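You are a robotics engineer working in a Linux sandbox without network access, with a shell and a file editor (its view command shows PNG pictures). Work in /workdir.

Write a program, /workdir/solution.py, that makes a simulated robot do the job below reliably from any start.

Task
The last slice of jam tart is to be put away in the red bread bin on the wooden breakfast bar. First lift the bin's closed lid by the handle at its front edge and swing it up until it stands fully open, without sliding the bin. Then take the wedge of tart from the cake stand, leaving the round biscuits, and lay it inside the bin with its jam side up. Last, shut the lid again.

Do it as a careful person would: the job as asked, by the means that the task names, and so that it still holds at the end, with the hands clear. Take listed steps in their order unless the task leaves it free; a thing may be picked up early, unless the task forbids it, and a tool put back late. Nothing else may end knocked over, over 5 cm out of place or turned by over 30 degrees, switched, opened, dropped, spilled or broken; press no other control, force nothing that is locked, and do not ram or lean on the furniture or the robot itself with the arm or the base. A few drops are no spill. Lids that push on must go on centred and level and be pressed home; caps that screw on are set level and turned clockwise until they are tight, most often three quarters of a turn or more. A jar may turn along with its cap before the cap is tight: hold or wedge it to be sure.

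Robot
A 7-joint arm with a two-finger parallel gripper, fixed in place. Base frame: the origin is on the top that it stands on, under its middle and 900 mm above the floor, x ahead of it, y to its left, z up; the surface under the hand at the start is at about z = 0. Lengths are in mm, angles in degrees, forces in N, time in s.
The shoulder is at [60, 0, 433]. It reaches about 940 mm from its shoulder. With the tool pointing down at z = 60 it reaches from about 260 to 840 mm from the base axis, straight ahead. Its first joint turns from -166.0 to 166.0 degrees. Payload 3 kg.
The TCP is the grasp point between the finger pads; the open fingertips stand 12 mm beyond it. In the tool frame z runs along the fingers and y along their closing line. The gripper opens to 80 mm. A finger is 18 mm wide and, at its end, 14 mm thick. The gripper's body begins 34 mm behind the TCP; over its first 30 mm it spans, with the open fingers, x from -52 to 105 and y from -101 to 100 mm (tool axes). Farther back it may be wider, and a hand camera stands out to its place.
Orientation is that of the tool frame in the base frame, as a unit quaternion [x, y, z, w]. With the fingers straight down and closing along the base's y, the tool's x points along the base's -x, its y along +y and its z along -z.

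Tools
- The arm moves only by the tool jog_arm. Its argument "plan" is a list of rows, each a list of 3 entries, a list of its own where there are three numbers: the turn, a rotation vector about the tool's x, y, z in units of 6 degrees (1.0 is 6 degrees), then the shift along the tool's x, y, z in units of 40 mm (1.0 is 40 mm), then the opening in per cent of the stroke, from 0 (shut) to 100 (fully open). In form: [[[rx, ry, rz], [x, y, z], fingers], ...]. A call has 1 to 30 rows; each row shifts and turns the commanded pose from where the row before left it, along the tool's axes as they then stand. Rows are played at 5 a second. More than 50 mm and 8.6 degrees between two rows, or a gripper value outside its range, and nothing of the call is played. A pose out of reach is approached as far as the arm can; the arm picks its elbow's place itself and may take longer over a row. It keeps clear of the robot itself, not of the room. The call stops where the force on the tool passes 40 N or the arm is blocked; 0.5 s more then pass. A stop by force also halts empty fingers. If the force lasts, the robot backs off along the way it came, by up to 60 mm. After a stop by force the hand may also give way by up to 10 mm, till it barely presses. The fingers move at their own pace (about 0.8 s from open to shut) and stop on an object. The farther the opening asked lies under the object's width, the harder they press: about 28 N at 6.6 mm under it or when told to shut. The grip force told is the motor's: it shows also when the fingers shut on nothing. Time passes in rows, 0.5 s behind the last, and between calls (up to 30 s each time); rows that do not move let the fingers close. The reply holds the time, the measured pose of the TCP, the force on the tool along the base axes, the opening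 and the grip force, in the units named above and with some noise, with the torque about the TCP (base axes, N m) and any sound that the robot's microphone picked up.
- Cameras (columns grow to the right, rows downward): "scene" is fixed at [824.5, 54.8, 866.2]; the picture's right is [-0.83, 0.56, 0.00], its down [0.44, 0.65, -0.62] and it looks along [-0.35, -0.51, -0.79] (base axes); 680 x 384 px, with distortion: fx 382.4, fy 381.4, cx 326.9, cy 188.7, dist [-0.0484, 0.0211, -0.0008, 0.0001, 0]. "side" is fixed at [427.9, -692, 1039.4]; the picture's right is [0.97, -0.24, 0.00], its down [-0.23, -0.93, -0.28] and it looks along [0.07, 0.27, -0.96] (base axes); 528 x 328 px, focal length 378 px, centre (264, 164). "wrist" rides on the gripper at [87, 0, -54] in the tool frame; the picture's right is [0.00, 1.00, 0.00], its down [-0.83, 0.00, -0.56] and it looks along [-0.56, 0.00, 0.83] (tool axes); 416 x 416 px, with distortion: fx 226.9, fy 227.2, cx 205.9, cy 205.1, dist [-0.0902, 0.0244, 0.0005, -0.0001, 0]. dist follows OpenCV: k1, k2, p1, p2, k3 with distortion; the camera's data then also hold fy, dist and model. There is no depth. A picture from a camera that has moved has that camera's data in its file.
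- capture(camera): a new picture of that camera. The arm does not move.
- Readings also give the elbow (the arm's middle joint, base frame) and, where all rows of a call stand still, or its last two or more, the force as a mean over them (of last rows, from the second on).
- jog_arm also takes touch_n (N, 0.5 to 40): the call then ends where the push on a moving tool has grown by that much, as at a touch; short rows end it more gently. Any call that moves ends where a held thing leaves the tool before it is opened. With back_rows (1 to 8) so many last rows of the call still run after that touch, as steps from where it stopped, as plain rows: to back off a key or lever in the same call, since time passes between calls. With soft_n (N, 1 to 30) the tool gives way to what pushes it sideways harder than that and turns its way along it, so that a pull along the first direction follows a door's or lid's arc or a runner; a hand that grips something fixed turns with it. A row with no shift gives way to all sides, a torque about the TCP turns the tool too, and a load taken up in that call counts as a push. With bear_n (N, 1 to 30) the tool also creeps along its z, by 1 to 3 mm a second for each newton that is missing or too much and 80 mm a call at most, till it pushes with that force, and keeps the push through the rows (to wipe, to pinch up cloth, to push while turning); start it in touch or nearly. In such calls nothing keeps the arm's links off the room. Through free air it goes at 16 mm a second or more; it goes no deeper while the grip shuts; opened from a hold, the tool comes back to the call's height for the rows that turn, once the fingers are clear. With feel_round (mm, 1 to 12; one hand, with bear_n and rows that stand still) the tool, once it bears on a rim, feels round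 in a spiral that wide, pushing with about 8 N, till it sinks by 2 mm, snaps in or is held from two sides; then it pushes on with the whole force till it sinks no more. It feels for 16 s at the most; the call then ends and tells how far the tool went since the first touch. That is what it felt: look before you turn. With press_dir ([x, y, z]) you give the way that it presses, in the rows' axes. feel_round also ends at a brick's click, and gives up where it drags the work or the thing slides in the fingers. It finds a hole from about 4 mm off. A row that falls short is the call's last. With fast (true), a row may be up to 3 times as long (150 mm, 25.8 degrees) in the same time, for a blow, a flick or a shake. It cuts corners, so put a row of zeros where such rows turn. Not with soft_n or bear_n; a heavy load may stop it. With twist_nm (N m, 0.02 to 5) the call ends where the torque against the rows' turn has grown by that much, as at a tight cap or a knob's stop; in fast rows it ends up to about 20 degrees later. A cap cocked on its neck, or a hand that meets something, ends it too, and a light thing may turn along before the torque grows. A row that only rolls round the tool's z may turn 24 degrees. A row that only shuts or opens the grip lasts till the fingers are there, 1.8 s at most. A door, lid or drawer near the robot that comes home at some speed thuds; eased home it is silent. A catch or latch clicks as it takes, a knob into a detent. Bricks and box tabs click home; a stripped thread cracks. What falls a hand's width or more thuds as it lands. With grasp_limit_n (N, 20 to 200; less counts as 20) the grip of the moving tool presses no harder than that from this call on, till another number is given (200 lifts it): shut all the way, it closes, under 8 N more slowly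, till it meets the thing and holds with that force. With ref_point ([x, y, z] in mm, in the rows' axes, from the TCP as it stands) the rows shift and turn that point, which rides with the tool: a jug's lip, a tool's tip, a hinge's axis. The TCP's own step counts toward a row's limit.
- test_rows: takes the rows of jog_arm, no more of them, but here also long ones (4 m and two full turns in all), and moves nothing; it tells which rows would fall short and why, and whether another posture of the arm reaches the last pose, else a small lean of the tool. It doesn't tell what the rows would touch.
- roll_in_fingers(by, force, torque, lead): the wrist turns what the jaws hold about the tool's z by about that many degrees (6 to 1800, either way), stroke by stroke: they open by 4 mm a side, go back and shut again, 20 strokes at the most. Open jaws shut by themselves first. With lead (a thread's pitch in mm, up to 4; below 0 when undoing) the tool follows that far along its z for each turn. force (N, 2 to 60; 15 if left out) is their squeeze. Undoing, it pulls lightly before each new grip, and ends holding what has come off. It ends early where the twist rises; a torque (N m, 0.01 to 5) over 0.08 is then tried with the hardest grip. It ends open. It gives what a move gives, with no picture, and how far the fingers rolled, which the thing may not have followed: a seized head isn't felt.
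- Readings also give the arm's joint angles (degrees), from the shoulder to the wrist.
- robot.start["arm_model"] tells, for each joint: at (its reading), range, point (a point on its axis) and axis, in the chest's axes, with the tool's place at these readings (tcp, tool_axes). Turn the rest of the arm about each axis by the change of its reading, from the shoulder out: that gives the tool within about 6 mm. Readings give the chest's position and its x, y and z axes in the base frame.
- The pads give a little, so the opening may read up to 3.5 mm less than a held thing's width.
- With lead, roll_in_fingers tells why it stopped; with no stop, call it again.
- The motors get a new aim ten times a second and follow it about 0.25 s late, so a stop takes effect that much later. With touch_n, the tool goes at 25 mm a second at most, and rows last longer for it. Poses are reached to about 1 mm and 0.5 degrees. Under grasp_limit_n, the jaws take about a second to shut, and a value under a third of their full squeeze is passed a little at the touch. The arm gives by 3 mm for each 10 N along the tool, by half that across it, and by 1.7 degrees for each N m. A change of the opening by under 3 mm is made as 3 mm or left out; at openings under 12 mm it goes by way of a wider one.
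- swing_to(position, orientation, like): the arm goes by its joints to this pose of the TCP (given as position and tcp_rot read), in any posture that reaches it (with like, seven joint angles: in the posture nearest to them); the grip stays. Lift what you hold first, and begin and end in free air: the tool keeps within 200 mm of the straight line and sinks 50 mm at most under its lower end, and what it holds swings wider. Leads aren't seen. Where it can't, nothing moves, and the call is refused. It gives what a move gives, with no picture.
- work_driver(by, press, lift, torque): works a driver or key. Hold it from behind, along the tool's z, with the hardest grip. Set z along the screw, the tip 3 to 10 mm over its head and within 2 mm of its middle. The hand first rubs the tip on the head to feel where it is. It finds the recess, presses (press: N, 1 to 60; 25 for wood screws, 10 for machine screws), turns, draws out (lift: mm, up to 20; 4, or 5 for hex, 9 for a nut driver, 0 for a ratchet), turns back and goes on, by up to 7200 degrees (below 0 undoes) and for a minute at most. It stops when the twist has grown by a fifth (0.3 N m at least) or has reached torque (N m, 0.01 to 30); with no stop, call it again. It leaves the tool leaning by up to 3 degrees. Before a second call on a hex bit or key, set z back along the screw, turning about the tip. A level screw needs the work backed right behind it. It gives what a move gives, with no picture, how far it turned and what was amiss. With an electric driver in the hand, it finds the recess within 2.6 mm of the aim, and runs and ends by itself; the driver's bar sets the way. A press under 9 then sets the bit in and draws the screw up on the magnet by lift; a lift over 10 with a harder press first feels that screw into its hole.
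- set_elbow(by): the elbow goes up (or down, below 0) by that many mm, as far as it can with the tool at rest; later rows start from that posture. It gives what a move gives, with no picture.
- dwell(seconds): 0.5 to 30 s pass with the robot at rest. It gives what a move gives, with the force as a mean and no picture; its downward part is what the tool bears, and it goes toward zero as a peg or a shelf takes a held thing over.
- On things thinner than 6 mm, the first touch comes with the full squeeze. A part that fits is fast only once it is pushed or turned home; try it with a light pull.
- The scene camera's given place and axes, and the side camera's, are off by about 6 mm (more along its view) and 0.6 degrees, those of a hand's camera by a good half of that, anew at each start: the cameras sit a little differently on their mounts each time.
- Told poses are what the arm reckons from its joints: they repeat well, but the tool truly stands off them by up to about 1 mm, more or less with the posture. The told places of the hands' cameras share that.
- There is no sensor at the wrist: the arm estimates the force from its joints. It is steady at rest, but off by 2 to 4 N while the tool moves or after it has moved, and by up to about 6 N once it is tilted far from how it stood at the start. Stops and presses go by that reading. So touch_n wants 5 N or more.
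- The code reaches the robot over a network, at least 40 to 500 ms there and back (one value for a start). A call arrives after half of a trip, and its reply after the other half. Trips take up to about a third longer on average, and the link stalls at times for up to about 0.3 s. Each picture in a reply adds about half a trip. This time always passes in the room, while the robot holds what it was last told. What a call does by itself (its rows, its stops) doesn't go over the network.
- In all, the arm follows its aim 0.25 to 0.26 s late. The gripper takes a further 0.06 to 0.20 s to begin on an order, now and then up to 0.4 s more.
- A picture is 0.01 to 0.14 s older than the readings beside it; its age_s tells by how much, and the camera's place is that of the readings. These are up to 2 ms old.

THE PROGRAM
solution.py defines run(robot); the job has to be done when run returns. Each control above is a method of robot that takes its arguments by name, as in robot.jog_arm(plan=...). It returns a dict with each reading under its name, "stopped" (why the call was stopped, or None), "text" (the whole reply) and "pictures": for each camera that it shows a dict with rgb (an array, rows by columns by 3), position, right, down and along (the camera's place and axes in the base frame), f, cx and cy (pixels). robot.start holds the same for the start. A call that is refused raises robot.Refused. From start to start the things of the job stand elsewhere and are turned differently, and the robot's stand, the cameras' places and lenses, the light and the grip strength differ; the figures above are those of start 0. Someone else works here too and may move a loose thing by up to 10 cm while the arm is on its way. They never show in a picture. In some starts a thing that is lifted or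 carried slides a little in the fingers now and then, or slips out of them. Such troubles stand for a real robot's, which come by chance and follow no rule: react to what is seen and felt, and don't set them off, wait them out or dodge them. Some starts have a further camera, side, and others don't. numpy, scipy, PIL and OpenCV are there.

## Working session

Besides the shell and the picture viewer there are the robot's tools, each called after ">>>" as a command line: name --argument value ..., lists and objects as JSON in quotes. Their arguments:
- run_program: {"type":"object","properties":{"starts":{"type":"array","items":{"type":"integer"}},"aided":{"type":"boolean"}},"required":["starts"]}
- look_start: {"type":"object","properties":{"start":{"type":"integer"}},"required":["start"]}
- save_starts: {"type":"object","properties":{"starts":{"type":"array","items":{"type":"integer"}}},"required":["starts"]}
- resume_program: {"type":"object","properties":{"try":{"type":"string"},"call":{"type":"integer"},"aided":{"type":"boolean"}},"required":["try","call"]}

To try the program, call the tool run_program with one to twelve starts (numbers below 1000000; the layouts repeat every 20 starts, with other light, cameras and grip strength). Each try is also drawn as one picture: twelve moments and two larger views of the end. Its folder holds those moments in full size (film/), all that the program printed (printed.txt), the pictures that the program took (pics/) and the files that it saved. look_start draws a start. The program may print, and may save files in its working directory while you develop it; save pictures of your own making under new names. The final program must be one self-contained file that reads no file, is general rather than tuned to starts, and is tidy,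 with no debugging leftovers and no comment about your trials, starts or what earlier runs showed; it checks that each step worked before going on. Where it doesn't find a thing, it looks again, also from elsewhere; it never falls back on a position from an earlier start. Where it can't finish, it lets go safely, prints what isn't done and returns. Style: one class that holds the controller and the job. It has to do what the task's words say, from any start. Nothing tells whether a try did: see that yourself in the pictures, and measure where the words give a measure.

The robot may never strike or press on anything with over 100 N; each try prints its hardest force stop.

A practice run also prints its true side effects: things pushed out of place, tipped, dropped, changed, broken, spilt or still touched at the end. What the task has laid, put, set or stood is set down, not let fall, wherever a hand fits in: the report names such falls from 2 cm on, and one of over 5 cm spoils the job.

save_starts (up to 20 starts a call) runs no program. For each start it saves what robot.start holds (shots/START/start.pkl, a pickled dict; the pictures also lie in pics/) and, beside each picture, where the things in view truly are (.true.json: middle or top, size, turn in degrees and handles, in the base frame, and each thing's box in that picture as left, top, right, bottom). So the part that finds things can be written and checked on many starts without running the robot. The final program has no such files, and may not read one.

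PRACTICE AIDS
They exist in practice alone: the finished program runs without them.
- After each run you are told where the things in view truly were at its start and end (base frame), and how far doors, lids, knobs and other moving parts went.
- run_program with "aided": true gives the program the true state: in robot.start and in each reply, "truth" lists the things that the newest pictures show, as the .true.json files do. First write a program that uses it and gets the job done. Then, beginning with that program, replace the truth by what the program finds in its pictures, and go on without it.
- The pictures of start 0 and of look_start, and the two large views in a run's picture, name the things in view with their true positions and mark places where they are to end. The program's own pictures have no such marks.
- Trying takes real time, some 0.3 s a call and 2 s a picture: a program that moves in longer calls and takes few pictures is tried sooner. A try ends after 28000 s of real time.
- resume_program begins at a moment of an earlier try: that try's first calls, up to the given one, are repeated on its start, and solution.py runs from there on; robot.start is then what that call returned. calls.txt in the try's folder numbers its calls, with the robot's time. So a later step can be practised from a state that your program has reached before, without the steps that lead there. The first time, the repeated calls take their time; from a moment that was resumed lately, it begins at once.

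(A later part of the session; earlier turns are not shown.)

```bash
cd /workdir && wc -l src/*.py && cat build.sh buildr.sh && cat src/a_head.py
```

```text
  372 src/a2_see.py
  310 src/a_head.py
  123 src/b_ctl.py
  206 src/c_plan.py
  170 src/d_look.py
  247 src/e_job.py
    5 src/r1.py
   18 src/r2.py
   16 src/r3.py
   21 src/r4.py
   11 src/x1.py
   21 src/x2.py
   15 src/x3.py
   13 src/x4.py
   27 src/x_base.py
    4 src/y_run.py
   88 src/z_dev.py
   16 src/z_res.py
 1683 total
#!/bin/sh
cd /workdir; cat src/a_head.py src/a2_see.py src/b_ctl.py src/c_plan.py src/d_look.py src/e_job.py src/${1:-y_run}.py > solution.py; python3 -c "import ast;ast.parse(open('solution.py').read())"; wc -l solution.py
#!/bin/sh
cd /workdir && cat src/a_head.py src/a2_see.py src/b_ctl.py src/c_plan.py src/d_look.py src/e_job.py src/z_dev.py src/z_res.py src/$1.py > solution.py
"""Put the slice of jam tart away in the bread bin: open the lid, lay the tart in, shut the lid.

Lengths are in mm, forces in N; angles are in degrees except for joint vectors (radians).
"""
import itertools

import cv2
import numpy as np
from scipy import ndimage
from scipy.spatial import ConvexHull
from scipy.spatial.transform import Rotation

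UP = np.array([0.0, 0.0, 1.0])

# The bin. Its own frame: origin under the middle of the hinge at z = 0, x out through the front,
# y along the hinge, z up. The lid's angle is 0 when shut.
BAR_Z = 20.0
HINGE_Z = 30.0
BIN_RADIUS = 175.5
BIN_BACK = -87.0
BIN_HALF = 190.0
BIN_INNER_HALF = 179.0
LID_RADIUS = 169.2
HANDLE_RADIUS = 205.5
HANDLE_ANGLE = 12.0
HANDLE_HALF = 55.0
LETTERS_ANGLE = 33.5
LID_OPEN = 78.0

# The cake stand and the tart. The tart's own frame: origin in the middle of its length on its
# underside, x from the tip to the crust, z up.
STAND_RADIUS = 150.0
GOLD_RING = 142.5
GREEN_RING = 96.0
STAND_Z = 100.0
TART_OUTLINE = np.array([[-54.0, 0, 0], [50, 28.5, 0], [54, 0, 0], [50, -28.5, 0]])
TART_TOP = 15.8
TART_THICK = 17.0
TART_CELL = 2.0             # the grid that it is searched for on
LYING_FLAT = (8, 8, 0.5, 0.1, 0.1, 8)       # how far a fit may move it: along and about x, y and z
LYING_ANYHOW = (8, 8, 8, 8, 8, 8)
BALANCE = 13.0              # the slice hangs level when it is pinched at this x
SQUASH = 2.0                # how far under its width the fingers shut on it
LIGHT_PINCH = 0.8           # the least force that carries it
FIRM_PINCH = 1.0            # and that turns it over
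TART_STIFFNESS = 0.8        # N for each mm
# Ways to grip it: (cost, flip, lean), see tart_grip.
TART_GRIPS = [(0, 1, 0), (0.3, 1, 12), (0.3, -1, 0), (0.8, -1, -12), (1.5, -1, 12), (1.5, 1, -12),
              (8, -1, 32), (8, 1, -32)]
# Where it may be laid, in the bin's frame: (cost, heading, x).
PLACES = [*itertools.product([0], (0, 30, -30, 60, -60, 180), (45, 65, 85)),
          *itertools.product([0], (120, -120, 150, -150), (65, 85, 105))]
CARRY_Z = 56.0
# How it may pass the bin's side wall, best low and wide: (cost, x, z, share of its turn that is made by then).
PASSES = [(0, 245, CARRY_Z, 0), (0.3, 290, CARRY_Z, 0.5), (1, 285, 120, 0.6), (1.5, 285, 120, 0),
          (4, 245, 120, 0.5), (4.5, 245, 120, 0), (8, 195, 160, 0.5), (10, 145, 195, 0.5)]
RAKE_LEANS = (0, 25, -25, -50)
# A slice that has fallen on its face is turned over in the bin's mouth, pinched near its crust.
TURN_PLACES = [(heading, 132 + abs(heading) / 4) for heading in range(-60, 61, 15)]
TURN_PINCH = 30.0
TURN_GRIPS = [(0, -52), (3, -45), (8, -40)]       # (cost, lean)
TURN_X = 193.0              # where it hangs while it is rolled

# The gripper, in the tool frame; a finger's y counts from its pad's face.
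PAD_HALF = 9.0
TIP_LENGTH = 12.0
HANDLE_OPENING = 24.0
PAD_EDGES = np.array([[(8.3, 3.5, 12), (8.3, 8.3, 12)], [(8.3, 9.3, 11), (8.3, 9.3, -2.4)],
                      [(6.8, 7.9, -3.4), (-6.8, 7.9, -3.4)], [(-8.3, 6.9, -3.4), (-8.3, 3, -3.4)]])
FINGER_PARTS = [np.array(list(itertools.product((-9, 9), (-0.5, 14), (-4, 12)))),
                np.array([(x, y, z) for x in (-10, 10) for y, z in ((7, -3), (17, -3), (9, -36), (34, -36), (34, -24))])]
SHUT_FINGERS = np.array(list(itertools.product((-9, 9), (-16, 16), range(-12, 13, 4))))
PAD_CORNER = (-8.3, 0, -3.4)
PALM_EDGE = (18.0, 0, -34)
# Shifts of the hand's camera on its mount that are tried, in its own axes.
MOUNT_SHIFTS = np.array(list(itertools.product(range(-14, 15), range(-14, 15), range(-18, 19, 3))), float)
FAINT_EDGE = 0.02

# The arm as balls: (joints that carry it, joint point that it hangs from, offset at zero angles, radius).
ARM_BALLS = [(3, 3, (0, 55, 0), 60), (4, 3, (0, -55, 0), 60), (4, 3, (-82, 0, 70), 60),
             (5, 4, (0, 0, -240), 58), (5, 4, (0, 40, -170), 52), (5, 4, (0, 80, -90), 40),
             (5, 4, (0, 80, 0), 52), (5, 4, (0, 20, 0), 52), (6, 4, (-44, 0, 0), 50),
             (6, 4, (-88, 0, -30), 47), (6, 4, (-88, 0, 0), 48), (6, 4, (-88, 0, 30), 47),
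             (6, 4, (-88, 0, 55), 46), (6, 4, (-88, 0, 80), 46)]
# The hand as balls in the tool frame: x, y, z, radius.
HAND_BALLS = np.array(
    [(x, y, -42, 8) for x in (-13, 13) for y in np.linspace(-93, 93, 9)]
    + [(x, y, z, 8) for x in (-24, 24) for y in (-94, -47, 0, 47, 94) for z in (-66, -92)]
    + [(x, y, -135, 12) for x in (-26, 26) for y in (-88, 88)]
    + [(-40, 0, -57, 17), (-40, 0, -80, 17), (94, 0, -63, 22), (60, 0, -88, 10)], float)
CLEAR_X = 340.0             # the counter is bare up to here in the bin's frame, and round a fallen tart
CLUTTER_Z = 310.0           # things on it stay under this height
BAR_CLUTTER_Z = 200.0       # those on the bar, past the stand, under this one
LAMP_Z = 870.0              # lamps hang over this one
# The robot's own stand: the plate as a box, the camera pole as a place and a radius.
ROBOT_PLATE = np.array([[-205.0, -135, 0], [155, 220, 100]])
ROBOT_POLE = (np.array([-168.0, 165]), 30.0)


# ---------------------------------------------------------------- poses

def turn(axis, degrees):
    return Rotation.from_rotvec(np.radians(degrees) * np.asarray(axis, float)).as_matrix()


def pose(position, axes=np.eye(3)):
    matrix = np.eye(4)
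    matrix[:3, :3], matrix[:3, 3] = axes, position
    return matrix


def flat_pose(x, y, z, yaw):
    return pose((x, y, z), turn(UP, yaw))


def turned_about(point, axis, degrees):
    axes = turn(axis, degrees)
    return pose(point - axes @ point, axes)


def yaw_of(frame):
    return np.degrees(np.arctan2(frame[1, 0], frame[0, 0]))


def wrap(degrees):
    return (degrees + 180.0) % 360.0 - 180.0


def apply(frame, points):
    return np.asarray(points, float) @ frame[:3, :3].T + frame[:3, 3]


def local(frame, points):
    return (np.asarray(points, float) - frame[:3, 3]) @ frame[:3, :3]


def shifted(frame, by):
    return pose(frame[:3, 3] + by, frame[:3, :3])


def backed(frame, by):
    return shifted(frame, -by * frame[:3, 2])


def between(a, b, count):
    """`count` poses in even steps from a (left out) to b."""
    spin = Rotation.from_matrix(a[:3, :3].T @ b[:3, :3]).as_rotvec()
    shares = np.arange(1, count + 1)[:, None] / count
    steps = np.tile(np.eye(4), (count, 1, 1))
    steps[:, :3, :3] = a[:3, :3] @ Rotation.from_rotvec(shares * spin).as_matrix()
    steps[:, :3, 3] = a[:3, 3] + shares * (b[:3, 3] - a[:3, 3])
    return list(steps)


def apart(a, b):
    """Distance and angle between two poses."""
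    cosine = (np.trace(a[:3, :3].T @ b[:3, :3]) - 1) / 2
    return np.linalg.norm(a[:3, 3] - b[:3, 3]), np.degrees(np.arccos(np.clip(cosine, -1, 1)))


def handle_point(lid, along=0.0):
    angle = np.radians(HANDLE_ANGLE + lid)
    return np.array([HANDLE_RADIUS * np.cos(angle), along, HINGE_Z + HANDLE_RADIUS * np.sin(angle)])


def handle_grip(hold, lid):
    """The tool's pose on the handle, in the bin's frame. A hold is: the side that the camera is on,
    the tool's slope with the lid shut and open, its slant along the bar and its place on the bar."""
    side, slope_shut, slope_open, slant, along = hold
    slope = slope_shut + (slope_open - slope_shut) * lid / LID_OPEN
    level = np.array([[0, 0, -1], [side, 0, 0], [0, -side, 0]], float)
    axes = turn((0, -1, 0), slope) @ level @ turn((0, 1, 0), slant)
    return backed(pose(handle_point(lid, along), axes), 2.0)


def tart_grip(flip, lean, pinch):
    """The tool's pose on the tart, in the tart's frame, with the pads' edges at x = `pinch`. The camera
    is at the tip's end unless `flip` is -1; a positive lean points the fingers toward the crust."""
    axes = turn((0, -1, 0), lean) @ np.diag([-flip, flip, -1.0])
    cos, sin = np.cos(np.radians(lean)), np.sin(np.radians(lean))
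    height = 1.5 + TIP_LENGTH * cos + PAD_HALF * abs(sin)
    contact = 7.0 + abs(lean) / 8
    return pose((pinch - PAD_HALF / cos - (height - contact) * sin / cos, 0, height), axes)


def through(marks, counts):
    """Rows that lead through the marks, with so many even steps from each to the next."""
    legs = [np.linspace(a, b, count + 1)[1:] for a, b, count in zip(marks, marks[1:], counts)]
    return np.vstack([marks[0], *legs])


def turn_path(grip, way, away, pivot=None):
    """The tool's way, in the tart's frame, that turns the slice over. As the pads rise it pivots between them, by
    `pivot` or else till it hangs from them. Shifted by `away`, it is rolled half round, set on its tip and laid down."""
    full = np.degrees(np.arccos(-grip[0, 2]))
    lack = 0.0 if pivot is None else max(full - pivot, 0.0)
    out = lack / 160
    marks = [(0, 0, 0, 0, 0), (50, full, 0, 0.05, 0), (90, full, 0, 1, 9), (90, full, 180, 0.7, 9),
             (68, full, 180, 0, 14), (68 + lack, full - lack, 180, out, 1 + 0.3 * max(lack - 22, 0)),
             (52, full, 180, out, -1), (22, full + 36, 180, out, 0)]
    return np.array([pose(share * away + lift * UP) @ turned_about(TART_OUTLINE[0], (0, -1, 0), slope)
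                     @ turned_about(TART_THICK / 2 * UP, (way, 0, 0), roll)
                     @ turned_about(apply(grip, PAD_CORNER), (0, 1, 0), angle) @ grip
                     for slope, angle, roll, share, lift in through(marks, (4, 3, 6, 2, 1, 3, 2))])


def tart_width(x):
    return 35.5 + 0.536 * x


# ---------------------------------------------------------------- the arm's kinematics, for many postures at once

def arm_chain(model, chest):
    """The joints' points and axes and the tool's pose at zero angles, and the joints' ranges."""
    axes = np.array(model["axis"], float)
    given = dict(points=np.array(model["point"]) + chest, axes=axes / np.linalg.norm(axes, axis=1)[:, None],
                 tool=pose(np.array(model["tcp"]) + chest, np.array(model["tool_axes"]).T))
    tool, points, axes, _ = forward(given, -np.radians([model["at"]]))
    return dict(points=points[0], axes=axes[0], tool=tool[0], limits=np.radians(model["range"]).T)


def forward(chain, q):
    """Tool poses, joint points, joint axes and link motions for the postures q."""
    link = np.tile(np.eye(4), (len(q), 1, 1))
    links, points, axes = [link], [], []
    for point, axis, angle in zip(chain["points"], chain["axes"], q.T):
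        points.append(link[:, :3, :3] @ point + link[:, :3, 3])
        axes.append(link[:, :3, :3] @ axis)
        twist = np.zeros((4, 4))
        twist[:3, :3] = np.cross(np.eye(3), axis)
        twist[:3, 3] = np.cross(point, axis)
        angle = angle[:, None, None]
        link = link @ (np.eye(4) + np.sin(angle) * twist + (1 - np.cos(angle)) * (twist @ twist))
        links.append(link)
    return link @ chain["tool"], np.stack(points, 1), np.stack(axes, 1), links


def inverse(chain, q, goals, rounds):
    """Damped least-norm steps from q to the goals. Returns the postures and how far they miss."""
    lever = 300.0
    for left in range(rounds, -1, -1):
        tool, points, axes, _ = forward(chain, q)
        spin = Rotation.from_matrix(goals[:, :3, :3] @ tool[:, :3, :3].transpose(0, 2, 1)).as_rotvec()
        error = np.hstack([(goals[:, :3, 3] - tool[:, :3, 3]) / lever, spin])
        if not left:
            return q, lever * np.linalg.norm(error, axis=1)
        columns = np.concatenate([np.cross(axes, tool[:, None, :3, 3] - points) / lever, axes], axis=2)
        normal = columns.transpose(0, 2, 1) @ columns + 0.002 * np.eye(6)
        step = (columns @ np.linalg.solve(normal, error[:, :, None]))[:, :, 0]
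        step /= np.maximum(1.0, np.abs(step).max(axis=1, keepdims=True) / 0.5)
        q = np.clip(q + step, *chain["limits"])


def arm_balls(chain, links):
    centres = [links[carried][:, :3, :3] @ (chain["points"][joint] + offset) + links[carried][:, :3, 3]
               for carried, joint, offset, _ in ARM_BALLS]
    return np.stack(centres, 1), np.array([ball[3] for ball in ARM_BALLS], float)


def carried(frames, points):
    """Points that ride with each of the frames."""
    return np.einsum("...ij,mj->...mi", frames[..., :3, :3], points) + frames[..., None, :3, 3]


# ---------------------------------------------------------------- distances to the things around

def outside(*excess):
    """Signed distance to a solid, from the amounts by which a point lies beyond each of its bounds."""
    excess = np.stack(np.broadcast_arrays(*excess))
    return np.linalg.norm(np.maximum(excess, 0), axis=0) + np.minimum(excess.max(axis=0), 0)


def rod_distance(points, a, b):
    along = b - a
    share = np.clip(((points - a) * along).sum(-1) / (along * along).sum(-1), 0, 1)
    return np.linalg.norm(points - a - share[..., None] * along, axis=-1)


def bin_distance(points, hollow):
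    """Distance to the bin, in its frame: as a solid, or as walls with the lid and handle up."""
    x, y, height = points[..., 0], np.abs(points[..., 1]), points[..., 2] - HINGE_Z
    rim = np.hypot(np.maximum(x, 0), np.maximum(height, 0)) - BIN_RADIUS
    solid = outside(rim, BIN_BACK - x, y - BIN_HALF)
    if not hollow:
        return solid
    roof = outside(x - 38, y - BIN_HALF, BIN_BACK - x, 160 - height, height - BIN_RADIUS)
    handle = outside(np.abs(x) - 5, y - HANDLE_HALF - 5, 160 - height, height - HANDLE_RADIUS - 5)
    walls = np.maximum(solid, np.minimum(BIN_INNER_HALF - y, x - BIN_BACK - 10))
    return np.minimum(walls, np.minimum(roof, handle))


def stand_distance(points, stand, top):
    return outside(np.linalg.norm(points[..., :2] - stand[:2], axis=-1) - STAND_RADIUS, points[..., 2] - top)


def robot_distance(points, chain):
    """Distance to the robot's plate, pole and column."""
    low, high = ROBOT_PLATE
    shoulder = chain["points"][0]
    plate = outside(*np.moveaxis(np.maximum(low - points, points - high), -1, 0))
    pole = np.linalg.norm(points[..., :2] - ROBOT_POLE[0], axis=-1) - ROBOT_POLE[1]
    girth = np.interp(points[..., 2], (100, 240, 340, 400), (100, 70, 75, 125))
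    column = rod_distance(points, shoulder * (1, 1, 0), shoulder - 60 * UP) - girth
    return np.minimum(plate, np.minimum(pole, column))


def shortfall(room, wanted):
    """A cost that is 0 with the wanted room and grows steeply as the room runs out."""
    lack = np.clip(1 - room / wanted, 0, None)
    return 10 * lack ** 2 + 1000 * (room < 0.1 * wanted)
```

```bash
cd /workdir && cat src/a2_see.py
```

```text
# ---------------------------------------------------------------- pictures

def view_of(picture):
    """A picture without its distortion, with the camera's lens and given pose."""
    lens = np.array([[picture["f"], 0, picture["cx"]], [0, picture.get("fy", picture["f"]), picture["cy"]], [0, 0, 1]])
    rgb = cv2.undistort(np.asarray(picture["rgb"], np.float32), lens, np.array(picture.get("dist", [0] * 5), float))
    axes = Rotation.from_matrix(np.array([picture[name] for name in ("right", "down", "along")]).T).as_matrix()
    red, green, blue = np.moveaxis(cv2.GaussianBlur(rgb, (0, 0), 0.6), -1, 0)
    return dict(lens=lens, eye=pose(picture["position"], axes), clear=np.ones(red.shape, np.uint8),
                light=(red + green + blue) / 765,
                red=(red - 2 * green + blue) / (red + 60),
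                yellow=(np.minimum(green, red) - blue) / 100,
                tint=(np.minimum(green, red) - blue) / (green + 40))


def pixels(view, points):
    """Where points in the camera's axes show."""
    return (points @ view["lens"][:2].T) / np.maximum(points[..., 2:], 1e-3)


def rays(view, spots):
    return np.concatenate([spots, np.ones_like(spots[..., :1])], axis=-1) @ np.linalg.inv(view["lens"]).T


def sample(image, spots):
    """The image's values at the spots; 0 outside it."""
    return ndimage.map_coordinates(image, [spots[..., 1], spots[..., 0]], order=1)


def nudge(six):
    """A pose from a shift and a rotation vector in degrees."""
    return pose(six[:3], Rotation.from_rotvec(six[3:], degrees=True).as_matrix())


def along_edges(edges, spacing):
    """Points along straight edges, short of their ends, and the edges' directions there."""
    starts, ends = edges[:, 0], edges[:, 1]
    lengths = np.linalg.norm(ends - starts, axis=1)
    counts = np.ceil(lengths / spacing).astype(int)
    which = np.repeat(np.arange(len(starts)), counts)
    shares = (np.concatenate([np.arange(count) for count in counts]) + 0.5) / counts[which]
    return starts[which] + shares[:, None] * (ends - starts)[which], ((ends - starts) / lengths[:, None])[which]


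def across(view, seen, points, directions):
    """Where edge points of a thing at the pose `seen` show, and the unit steps to the edges' left."""
    spots = pixels(view, apply(seen, points))
    ahead = pixels(view, apply(seen, points + 0.1 * directions)) - spots
    return spots, ahead[:, ::-1] * (1, -1) / (np.linalg.norm(ahead, axis=1, keepdims=True) + 1e-12)


def find_edges(image, spots, normals, reach):
    """Looks along each normal for the image's steepest rise. Returns how far off and how steep it is."""
    steps = np.arange(-reach - 1, reach + 1.01, 0.5)
    lines = spots[:, None] + steps[:, None] * normals[:, None]
    aside = normals[:, None, ::-1] * (1, -1)
    profile = np.mean([sample(image, lines + shift * aside) for shift in (-1, 0, 1)], axis=0)
    rise = (profile[:, 4:] - profile[:, :-4]) / 2
    peaks = rise[:, 1:-1] * (rise[:, 1:-1] >= np.maximum(rise[:, :-2], rise[:, 2:]))
    best = np.argmax(peaks * (1 - 0.4 * (steps[3:-3] / reach) ** 2), axis=1)
    before, peak, after = np.take_along_axis(rise, best[:, None] + (0, 1, 2), axis=1).T
    refined = np.clip(0.25 * (after - before) / np.maximum(2 * peak - before - after, 1e-6), -0.25, 0.25)
    return steps[3:-3][best] + refined, peaks[np.arange(len(best)), best]


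def fit_edges(views, channel, edges, seen, spread, reaches):
    """Fits a thing's edges to the views. `seen(values, view)` is its pose in the camera's axes, and
    `edges(view, pose)` gives its edge points and directions, with the channel higher on their left.
    The values start from 0 and are expected within `spread`.
    Returns the values and the share of the edge points that were found where they then lie."""
    values, share = np.zeros(len(spread)), 0.0
    for reach in reaches:
        found = []
        for view in views:
            points, directions = edges(view, seen(values, view))
            spots, normals = across(view, seen(values, view), points, directions)
            off, steep = find_edges(view[channel], spots, normals, reach)
            found.append((view, points, normals, spots + off[:, None] * normals, steep))

        def misses(trial):
            return np.concatenate([((pixels(view, apply(seen(trial, view), points)) - spots) * normals).sum(-1)
                                   for view, points, normals, spots, _ in found])

        steep = np.concatenate([entry[-1] for entry in found])
        if len(steep) < 20:
            return values, 0.0
        trust = np.clip(steep / FAINT_EDGE - 0.5, 0, 1)
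        slopes = np.stack([misses(values + step) - misses(values) for step in 0.01 * np.diag(spread)], 1) / 0.01
        for width in np.geomspace(reach, max(reach / 5, 0.6), 5):
            miss = misses(values)
            weighted = slopes.T * trust / (1 + (miss / width) ** 2) ** 2
            values = values - spread * np.linalg.solve(weighted @ slopes + np.eye(len(spread)),
                                                       weighted @ miss + values / spread)
        share = np.mean((np.abs(misses(values)) < 0.6 * reach) & (steep > FAINT_EDGE))
    return values, share


# ---------------------------------------------------------------- models made of convex solids

def solid(points, shade):
    """A convex solid that shows with `shade` (1 or 0) in the channel that its thing is fitted in."""
    points = np.asarray(points, float)
    hull = ConvexHull(points)
    own, other = np.repeat(hull.equations, 3, axis=0), hull.equations[hull.neighbors.ravel()]
    ends = hull.simplices[:, [[1, 2], [0, 2], [0, 1]]].reshape(-1, 2)
    return dict(planes=np.unique(hull.equations.round(6), axis=0), edges=points[ends], own=own, other=other,
                shade=shade)


def prism(profile, axis, low, high, shade):
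    return solid([np.insert(np.array(point, float), axis, level) for point in profile for level in (low, high)], shade)


def cast(model, eye, ways):
    """How many times its way each ray goes till it meets the model, and the shade there (0 if it misses)."""
    nearest, shade = np.full(len(ways), np.inf), np.zeros(len(ways))
    for part in model:
        rate = ways @ part["planes"][:, :3].T
        reach = -(part["planes"] @ np.append(eye, 1)) / np.where(rate == 0, 1e-9, rate)
        enter, leave = np.where(rate < 0, reach, 0).max(axis=1), np.where(rate < 0, np.inf, reach).min(axis=1)
        hit = (enter < leave) & (enter < nearest)
        nearest[hit], shade[hit] = enter[hit], part["shade"]
    return nearest, shade


def shades(model, view, seen, spots):
    return cast(model, local(seen, (0, 0, 0)), rays(view, spots) @ seen[:3, :3])[1]


def outline(model, spacing, view, seen):
    """Points on the model's edges where its shade changes in the view, with the higher shade to their left."""
    eye = local(seen, (0, 0, 0))
    edges = np.vstack([part["edges"][(part["own"] @ np.append(eye, 1) > 0) & (part["other"] @ np.append(eye, 1) <= 0)]
                       for part in model])
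    points, directions = along_edges(edges, spacing)
    spots, normals = across(view, seen, points, directions)
    keep = (sample(view["clear"], spots) > 0) & (cast(model, eye, points - eye)[0] > 0.99)
    points, directions, spots, normals = points[keep], directions[keep], spots[keep], normals[keep]
    near, far = [shades(model, view, seen, spots + gap * normals) - shades(model, view, seen, spots - gap * normals)
                 for gap in (0.1, 1.5)]
    keep = (near != 0) & (near == far)
    return points[keep], (directions * near[:, None])[keep]


def fit_model(views, channel, models, spacing, guess, spread, reaches):
    """The pose near the guess at which the model for each view fits best, and the share of its edges found."""
    model_in = {id(view): model for view, model in zip(views, models)}
    values, share = fit_edges(views, channel, lambda view, seen: outline(model_in[id(view)], spacing, view, seen),
                              lambda values, view: np.linalg.inv(view["eye"]) @ guess @ nudge(values),
                              np.array(spread, float), reaches)
    return guess @ nudge(values), share


def ground_plan(view, channel, centre, half, cell):
    """A channel redrawn from above on the level of `centre`: the map (NaN where unseen) and its cells' places."""
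    steps = np.arange(-half, half + cell / 2, cell)
    places = centre + np.stack([*np.meshgrid(steps, steps), np.zeros((len(steps), len(steps)))], axis=-1)
    spots = pixels(view, local(view["eye"], places))
    return np.where(sample(view["clear"], spots) > 0, sample(view[channel], spots), np.nan), places


def on_level(view, spot, z):
    """The place at height z that shows at a spot."""
    way = view["eye"][:3, :3] @ rays(view, np.asarray(spot, float))
    return view["eye"][:3, 3] + way * (z - view["eye"][2, 3]) / min(way[2], -1e-3)


# ---------------------------------------------------------------- the hand in its own camera

def pad_edges(gap):
    """Points and directions on the borders of both dark pads, in the tool frame."""
    edges = PAD_EDGES + (0, gap / 2, 0)
    return along_edges(np.vstack([edges, edges[:, ::-1] * (1, -1, 1)]), 1.2)


def mask_hand(view, seen, gap):
    """Marks what the hand, at the pose `seen` in the camera's axes, hides in the view."""
    for part, side in itertools.product(FINGER_PARTS, (1, -1)):
        corners = pixels(view, apply(seen, (part + (0, gap / 2, 0)) * (1, side, 1)))
        cv2.fillConvexPoly(view["clear"], cv2.convexHull(corners.round().astype(np.int32)), 0)
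    view["clear"][int(pixels(view, apply(seen, PALM_EDGE))[1]):] = 0
    view["clear"] = cv2.erode(view["clear"], np.ones((5, 5)), borderValue=0)


# ---------------------------------------------------------------- finding the bin

def arc(radius, first, last, count):
    angles = np.radians(np.linspace(first, last, count))
    return list(zip(radius * np.cos(angles), HINGE_Z + radius * np.sin(angles)))


def bin_model(lid):
    """The bin's red sheets and black side walls. The shiny handle only hides what is behind it."""
    back, top = BIN_BACK + 0.6, HINGE_Z + BIN_RADIUS
    wall = arc(BIN_RADIUS, 0, 90, 13) + [(BIN_BACK, top), (BIN_BACK, BAR_Z), (BIN_RADIUS, BAR_Z)]
    sheets = [itertools.product((back, LID_RADIUS - 2), (BAR_Z + 1, HINGE_Z)),
              itertools.product((back, back + 4), (HINGE_Z, top - 2.3)),
              itertools.product((back, 0), (top - 5, top - 2.3)),
              arc(LID_RADIUS, lid - 1.5, 90, 3 + int((90 - lid) / 7)) + arc(LID_RADIUS - 3, lid - 1.5, 90, 2)]
    middle = HANDLE_ANGLE + lid
    handle = arc(LID_RADIUS, middle - 2.5, middle + 2.5, 2) + arc(HANDLE_RADIUS + 7, middle - 2, middle + 2, 2)
    return ([prism(wall, 1, side * BIN_INNER_HALF, side * BIN_HALF, 0) for side in (1, -1)]
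            + [prism(sheet, 1, -BIN_INNER_HALF, BIN_INNER_HALF, 1) for sheet in sheets]
            + [prism(handle, 1, -HANDLE_HALF - 3, HANDLE_HALF + 3, np.nan)])


def upright(frame, z):
    return flat_pose(frame[0, 3], frame[1, 3], z, yaw_of(frame))


def red_patches(view):
    """The red patches of about the bin's size within the arm's reach, each as a mask and a place."""
    for darkest in (0.22, 0.1):
        red = ((view["red"] > 0.25) & (view["light"] > darkest)).astype(np.uint8)
        _, labels, stats, middles = cv2.connectedComponentsWithStats(
            cv2.morphologyEx(red, cv2.MORPH_CLOSE, np.ones((5, 5))))
        for label in 1 + np.argsort(-stats[1:, cv2.CC_STAT_AREA])[:3]:
            middle = on_level(view, middles[label], 140.0)
            size = np.sqrt(stats[label, cv2.CC_STAT_AREA]) * local(view["eye"], middle)[2] / view["lens"][0, 0]
            if 150 < size < 500 and np.hypot(*middle[:2]) < 1200:
                yield (labels == label).astype(np.float32), middle


def spot_bin(view, lid):
    """Looks anywhere in a view for the bin, with its front to the robot. Returns (share of edges found, pose)."""
    model, best = bin_model(lid), (0.0, None)
    for mask, middle in red_patches(view):
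        patch = dict(view, red=cv2.GaussianBlur(mask, (0, 0), 1.5))
        for yaw in np.degrees(np.arctan2(-middle[1], -middle[0])) + np.arange(-60, 61, 20):
            guess = flat_pose(*middle[:2], 0, yaw) @ pose((-60, 0, 0))
            guess, _ = fit_model([patch], "red", [model], 20, guess, (80, 80, 0.1, 0.01, 0.01, 20), (40, 30, 20, 10))
            guess, share = fit_model([view], "red", [model], 12, guess, (20, 20, 4, 0.3, 0.3, 5), (6, 4, 2))
            if share > best[0] and local(guess, (0, 0, 0))[0] > BIN_RADIUS:
                best = (share, upright(guess, 0))
        if best[0] > 0.9:
            break
    return best


def lid_angle(view, frame, expected):
    """The lid's angle, from where its handle and lettering break the red; None if they don't show."""
    angles = np.arange(-3, LID_OPEN + 3.1, 0.5)

    def dip(radius, angle, clear_of, along):
        turns = np.radians(angles[:, None] + angle + clear_of * np.array([-1, -0.4, -0.2, 0, 0.2, 0.4, 1]))[..., None]
        points = np.broadcast_arrays(radius * np.cos(turns), along, HINGE_Z + radius * np.sin(turns))
        spots = pixels(view, local(view["eye"], apply(frame, np.stack(points, axis=-1))))
        red, clear = sample(view["red"], spots), sample(view["clear"], spots).min(axis=1)
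        return np.clip(((np.minimum(red[:, 0], red[:, -1]) - red[:, 1:-1].mean(axis=1)) * clear).mean(axis=1), 0, None)

    def mark(radius, angle, clear_of, half):
        beside = np.outer((1, -1), np.linspace(half + 20, half + 45, 10)).ravel()
        return dip(radius, angle, clear_of, np.linspace(-half, half, 40)) - dip(radius, angle, clear_of, beside)

    score = (mark(HANDLE_RADIUS, HANDLE_ANGLE, 3.0, 42)
             + mark(LID_RADIUS, LETTERS_ANGLE, 6.0, 29) * (angles + LETTERS_ANGLE < 85))
    score[np.abs(angles - expected) < 5] *= 1.5
    return float(np.clip(angles[score.argmax()], 0, LID_OPEN)) if score.max() > 0.12 else None


# ---------------------------------------------------------------- finding the stand and the tart

def spot_stand(view, centre, half):
    """Looks around `centre` for the white plate with a green and a gold ring.
    Returns (share of the rings found, its middle)."""
    cell = 3.0
    colour, places = ground_plan(view, "tint", np.array([*centre[:2], STAND_Z]), half + STAND_RADIUS, cell)
    margin, score = int(STAND_RADIUS / cell), 0.0
    size = len(colour) - 2 * margin
    for angle in np.radians(np.arange(0, 360, 10)):
        offsets = np.outer([GREEN_RING - 9, GREEN_RING, GREEN_RING + 9, GOLD_RING - 12, GOLD_RING],
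                           (np.sin(angle), np.cos(angle)))
        inner, green, outer, brim, gold = [colour[row:row + size, column:column + size]
                                           for row, column in margin + np.round(offsets / cell).astype(int)]
        rings = np.minimum((green - np.maximum(inner, outer)) / 0.05, (gold - np.maximum(brim, outer)) / 0.1)
        score = score + np.clip(np.nan_to_num(rings), 0, 1) / 36
    row, column = np.unravel_index(score.argmax(), score.shape)
    return score[row, column], places[margin + row, margin + column]


def tart_models():
    """The slice by whether its jam is up: its base, jam, lattice and crust, or else its base and crust."""
    def base(levels):
        return np.array([(x, y, z) for inset, z in (*levels, (0, 13.6), (1.5, 15.3))
                         for x, y in ((inset - 52.4, 3.2 - inset / 2), (44.3 - inset, 28.9 - inset), (54.2 - inset, 3.9),
                                      (44.3 - inset, inset - 28.9), (inset - 52.4, inset / 2 - 3.2))])

    def rod(a, b, profile):
        side = np.cross(np.append(np.subtract(b, a), 0), UP)
        return np.array([np.append(end, z) + sign * width / 2 * side / np.linalg.norm(side)
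                         for end in (a, b) for width, z in profile for sign in (1, -1)])

    def crust(top):
        profile = ((8, 10), (14.6, 15.7), top)
        return [rod((44.9, -23.7), (49.3, 4.6), profile), rod((49.3, 3), (41.5, 25.4), profile)]

    strip = ((6.7, TART_TOP), (7.1, 17.5), (4.5, 19.8))
    lattice = [rod((-34.3, 5), (39.1, 19.5), strip), rod((-4.3, -9.3), (11.4, 13.1), strip)]
    jam = prism([(-52.8, 0.4), (37, 21.3), (38.5, -22.3)], 2, 15.3, TART_TOP, 0)
    return {True: [jam] + [solid(part, 1) for part in (base([(0, 0)]), *lattice, *crust((7.3, 21.6)))],
            False: [solid(part * (1, -1, -1) + TART_THICK * UP, 1)
                    for part in (base([(1.3, 0), (0, 1.6)]), *crust((13, TART_THICK)))]}


TART_MODELS = tart_models()


def tart_plan():
    """A grid on the tart's top, and which of its points lie on pastry, on jam and just outside the slice."""
    steps = np.arange(-68, 68.1, TART_CELL)
    grid = np.stack([*np.meshgrid(steps, steps), np.full((len(steps), len(steps)), TART_TOP)], axis=-1)
    reach, shade = [image.reshape(grid.shape[:2])
                    for image in cast(TART_MODELS[True], 1e4 * UP, grid.reshape(-1, 3) - 1e4 * UP)]
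    body = np.isfinite(reach)
    return grid, [shade == 1, body & (shade == 0), ndimage.binary_dilation(body, iterations=4) & ~body]


TART_GRID, TART_PARTS = tart_plan()


def tart_guesses(view, z):
    """The likeliest ways for a tart to lie at about height z in the view, each as (jam up, pose)."""
    colour, places = ground_plan(view, "yellow", on_level(view, view["lens"][:2, 2], z + TART_TOP), 300, TART_CELL)
    if not np.isfinite(colour).any():
        return []
    colour = np.nan_to_num(colour, nan=np.nanmedian(colour)).astype(np.float32)
    yaws, guesses = np.arange(0, 360, 7.5), []
    for jam_up, weights in ((True, (1, -0.7, -0.3)), (False, (0.6, 0.4, -1))):
        pattern = sum(weight * part / part.sum() for weight, part in zip(weights, TART_PARTS)).astype(np.float32)
        scores = np.stack([cv2.filter2D(colour, -1, ndimage.rotate(pattern, -yaw, reshape=False, order=1))
                           for yaw in yaws])
        peaks = np.argwhere(scores == ndimage.maximum_filter(scores, (5, 9, 9), mode=("wrap", "nearest", "nearest")))
        peaks = peaks[np.argsort(-scores[tuple(peaks.T)])[:3]]
        guesses += [(jam_up, flat_pose(*places[row, column, :2], z, yaws[k])) for k, row, column in peaks]
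    return guesses


def fit_tart(views, jam_up, guess, spread):
    """The tart's pose near a guess, and the share of its edges that were found."""
    closeness = max(1.0, 0.7 * views[0]["lens"][0, 0] / apart(views[0]["eye"], guess)[0])
    return fit_model(views, "yellow", [TART_MODELS[jam_up]] * len(views), 2.5, guess, spread,
                     closeness * np.array([8, 5, 3, 2]))


def has_tart_colours(view, jam_up, frame):
    """Whether the view shows a tart's colours at that pose: jam within pastry, or plain pastry that stands out."""
    spots = pixels(view, local(view["eye"], apply(frame, TART_GRID)))
    colour, clear = sample(view["yellow"], spots), sample(view["clear"], spots) > 0
    eye = local(frame, view["eye"][:3, 3])
    if min(clear[part].mean() for part in TART_PARTS) < 0.5 or np.linalg.norm(eye) > 520:
        return False
    pastry, jam = [np.median(colour[part & clear]) for part in TART_PARTS[:2]]
    if jam_up:
        return pastry > 0.1 and jam < min(0.7 * pastry, pastry - 0.08)
    beside = np.isinf(cast(TART_MODELS[jam_up], eye, TART_GRID.reshape(-1, 3) - eye)[0]).reshape(clear.shape)
    around = colour[TART_PARTS[2] & clear & beside] < 0.8 * pastry
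    return pastry > 0.15 and jam > 0.8 * pastry and around.sum() > 0.9 * len(around)


def tart_matches(view, jam_up, frames):
    """How well the view agrees (up to 1) with a tart at each of these poses, which lie close together."""
    spots = 5.0 * np.argwhere(view["clear"][::5, ::5])[:, ::-1]
    ways = rays(view, spots) @ view["eye"][:3, :3].T
    reach, shade = np.stack([cast(TART_MODELS[jam_up], local(frame, view["eye"][:3, 3]), ways @ frame[:3, :3])
                             for frame in frames], axis=1)
    near = np.isfinite(reach).any(axis=0)
    rows = np.vstack([np.clip(sample(view["tint"] - view["red"] / 2, spots[near]), 0, 0.25), shade[:, near]])
    rows -= rows.mean(axis=1, keepdims=True)
    rows /= np.linalg.norm(rows, axis=1, keepdims=True) + 1e-9
    return rows[1:] @ rows[0]
```

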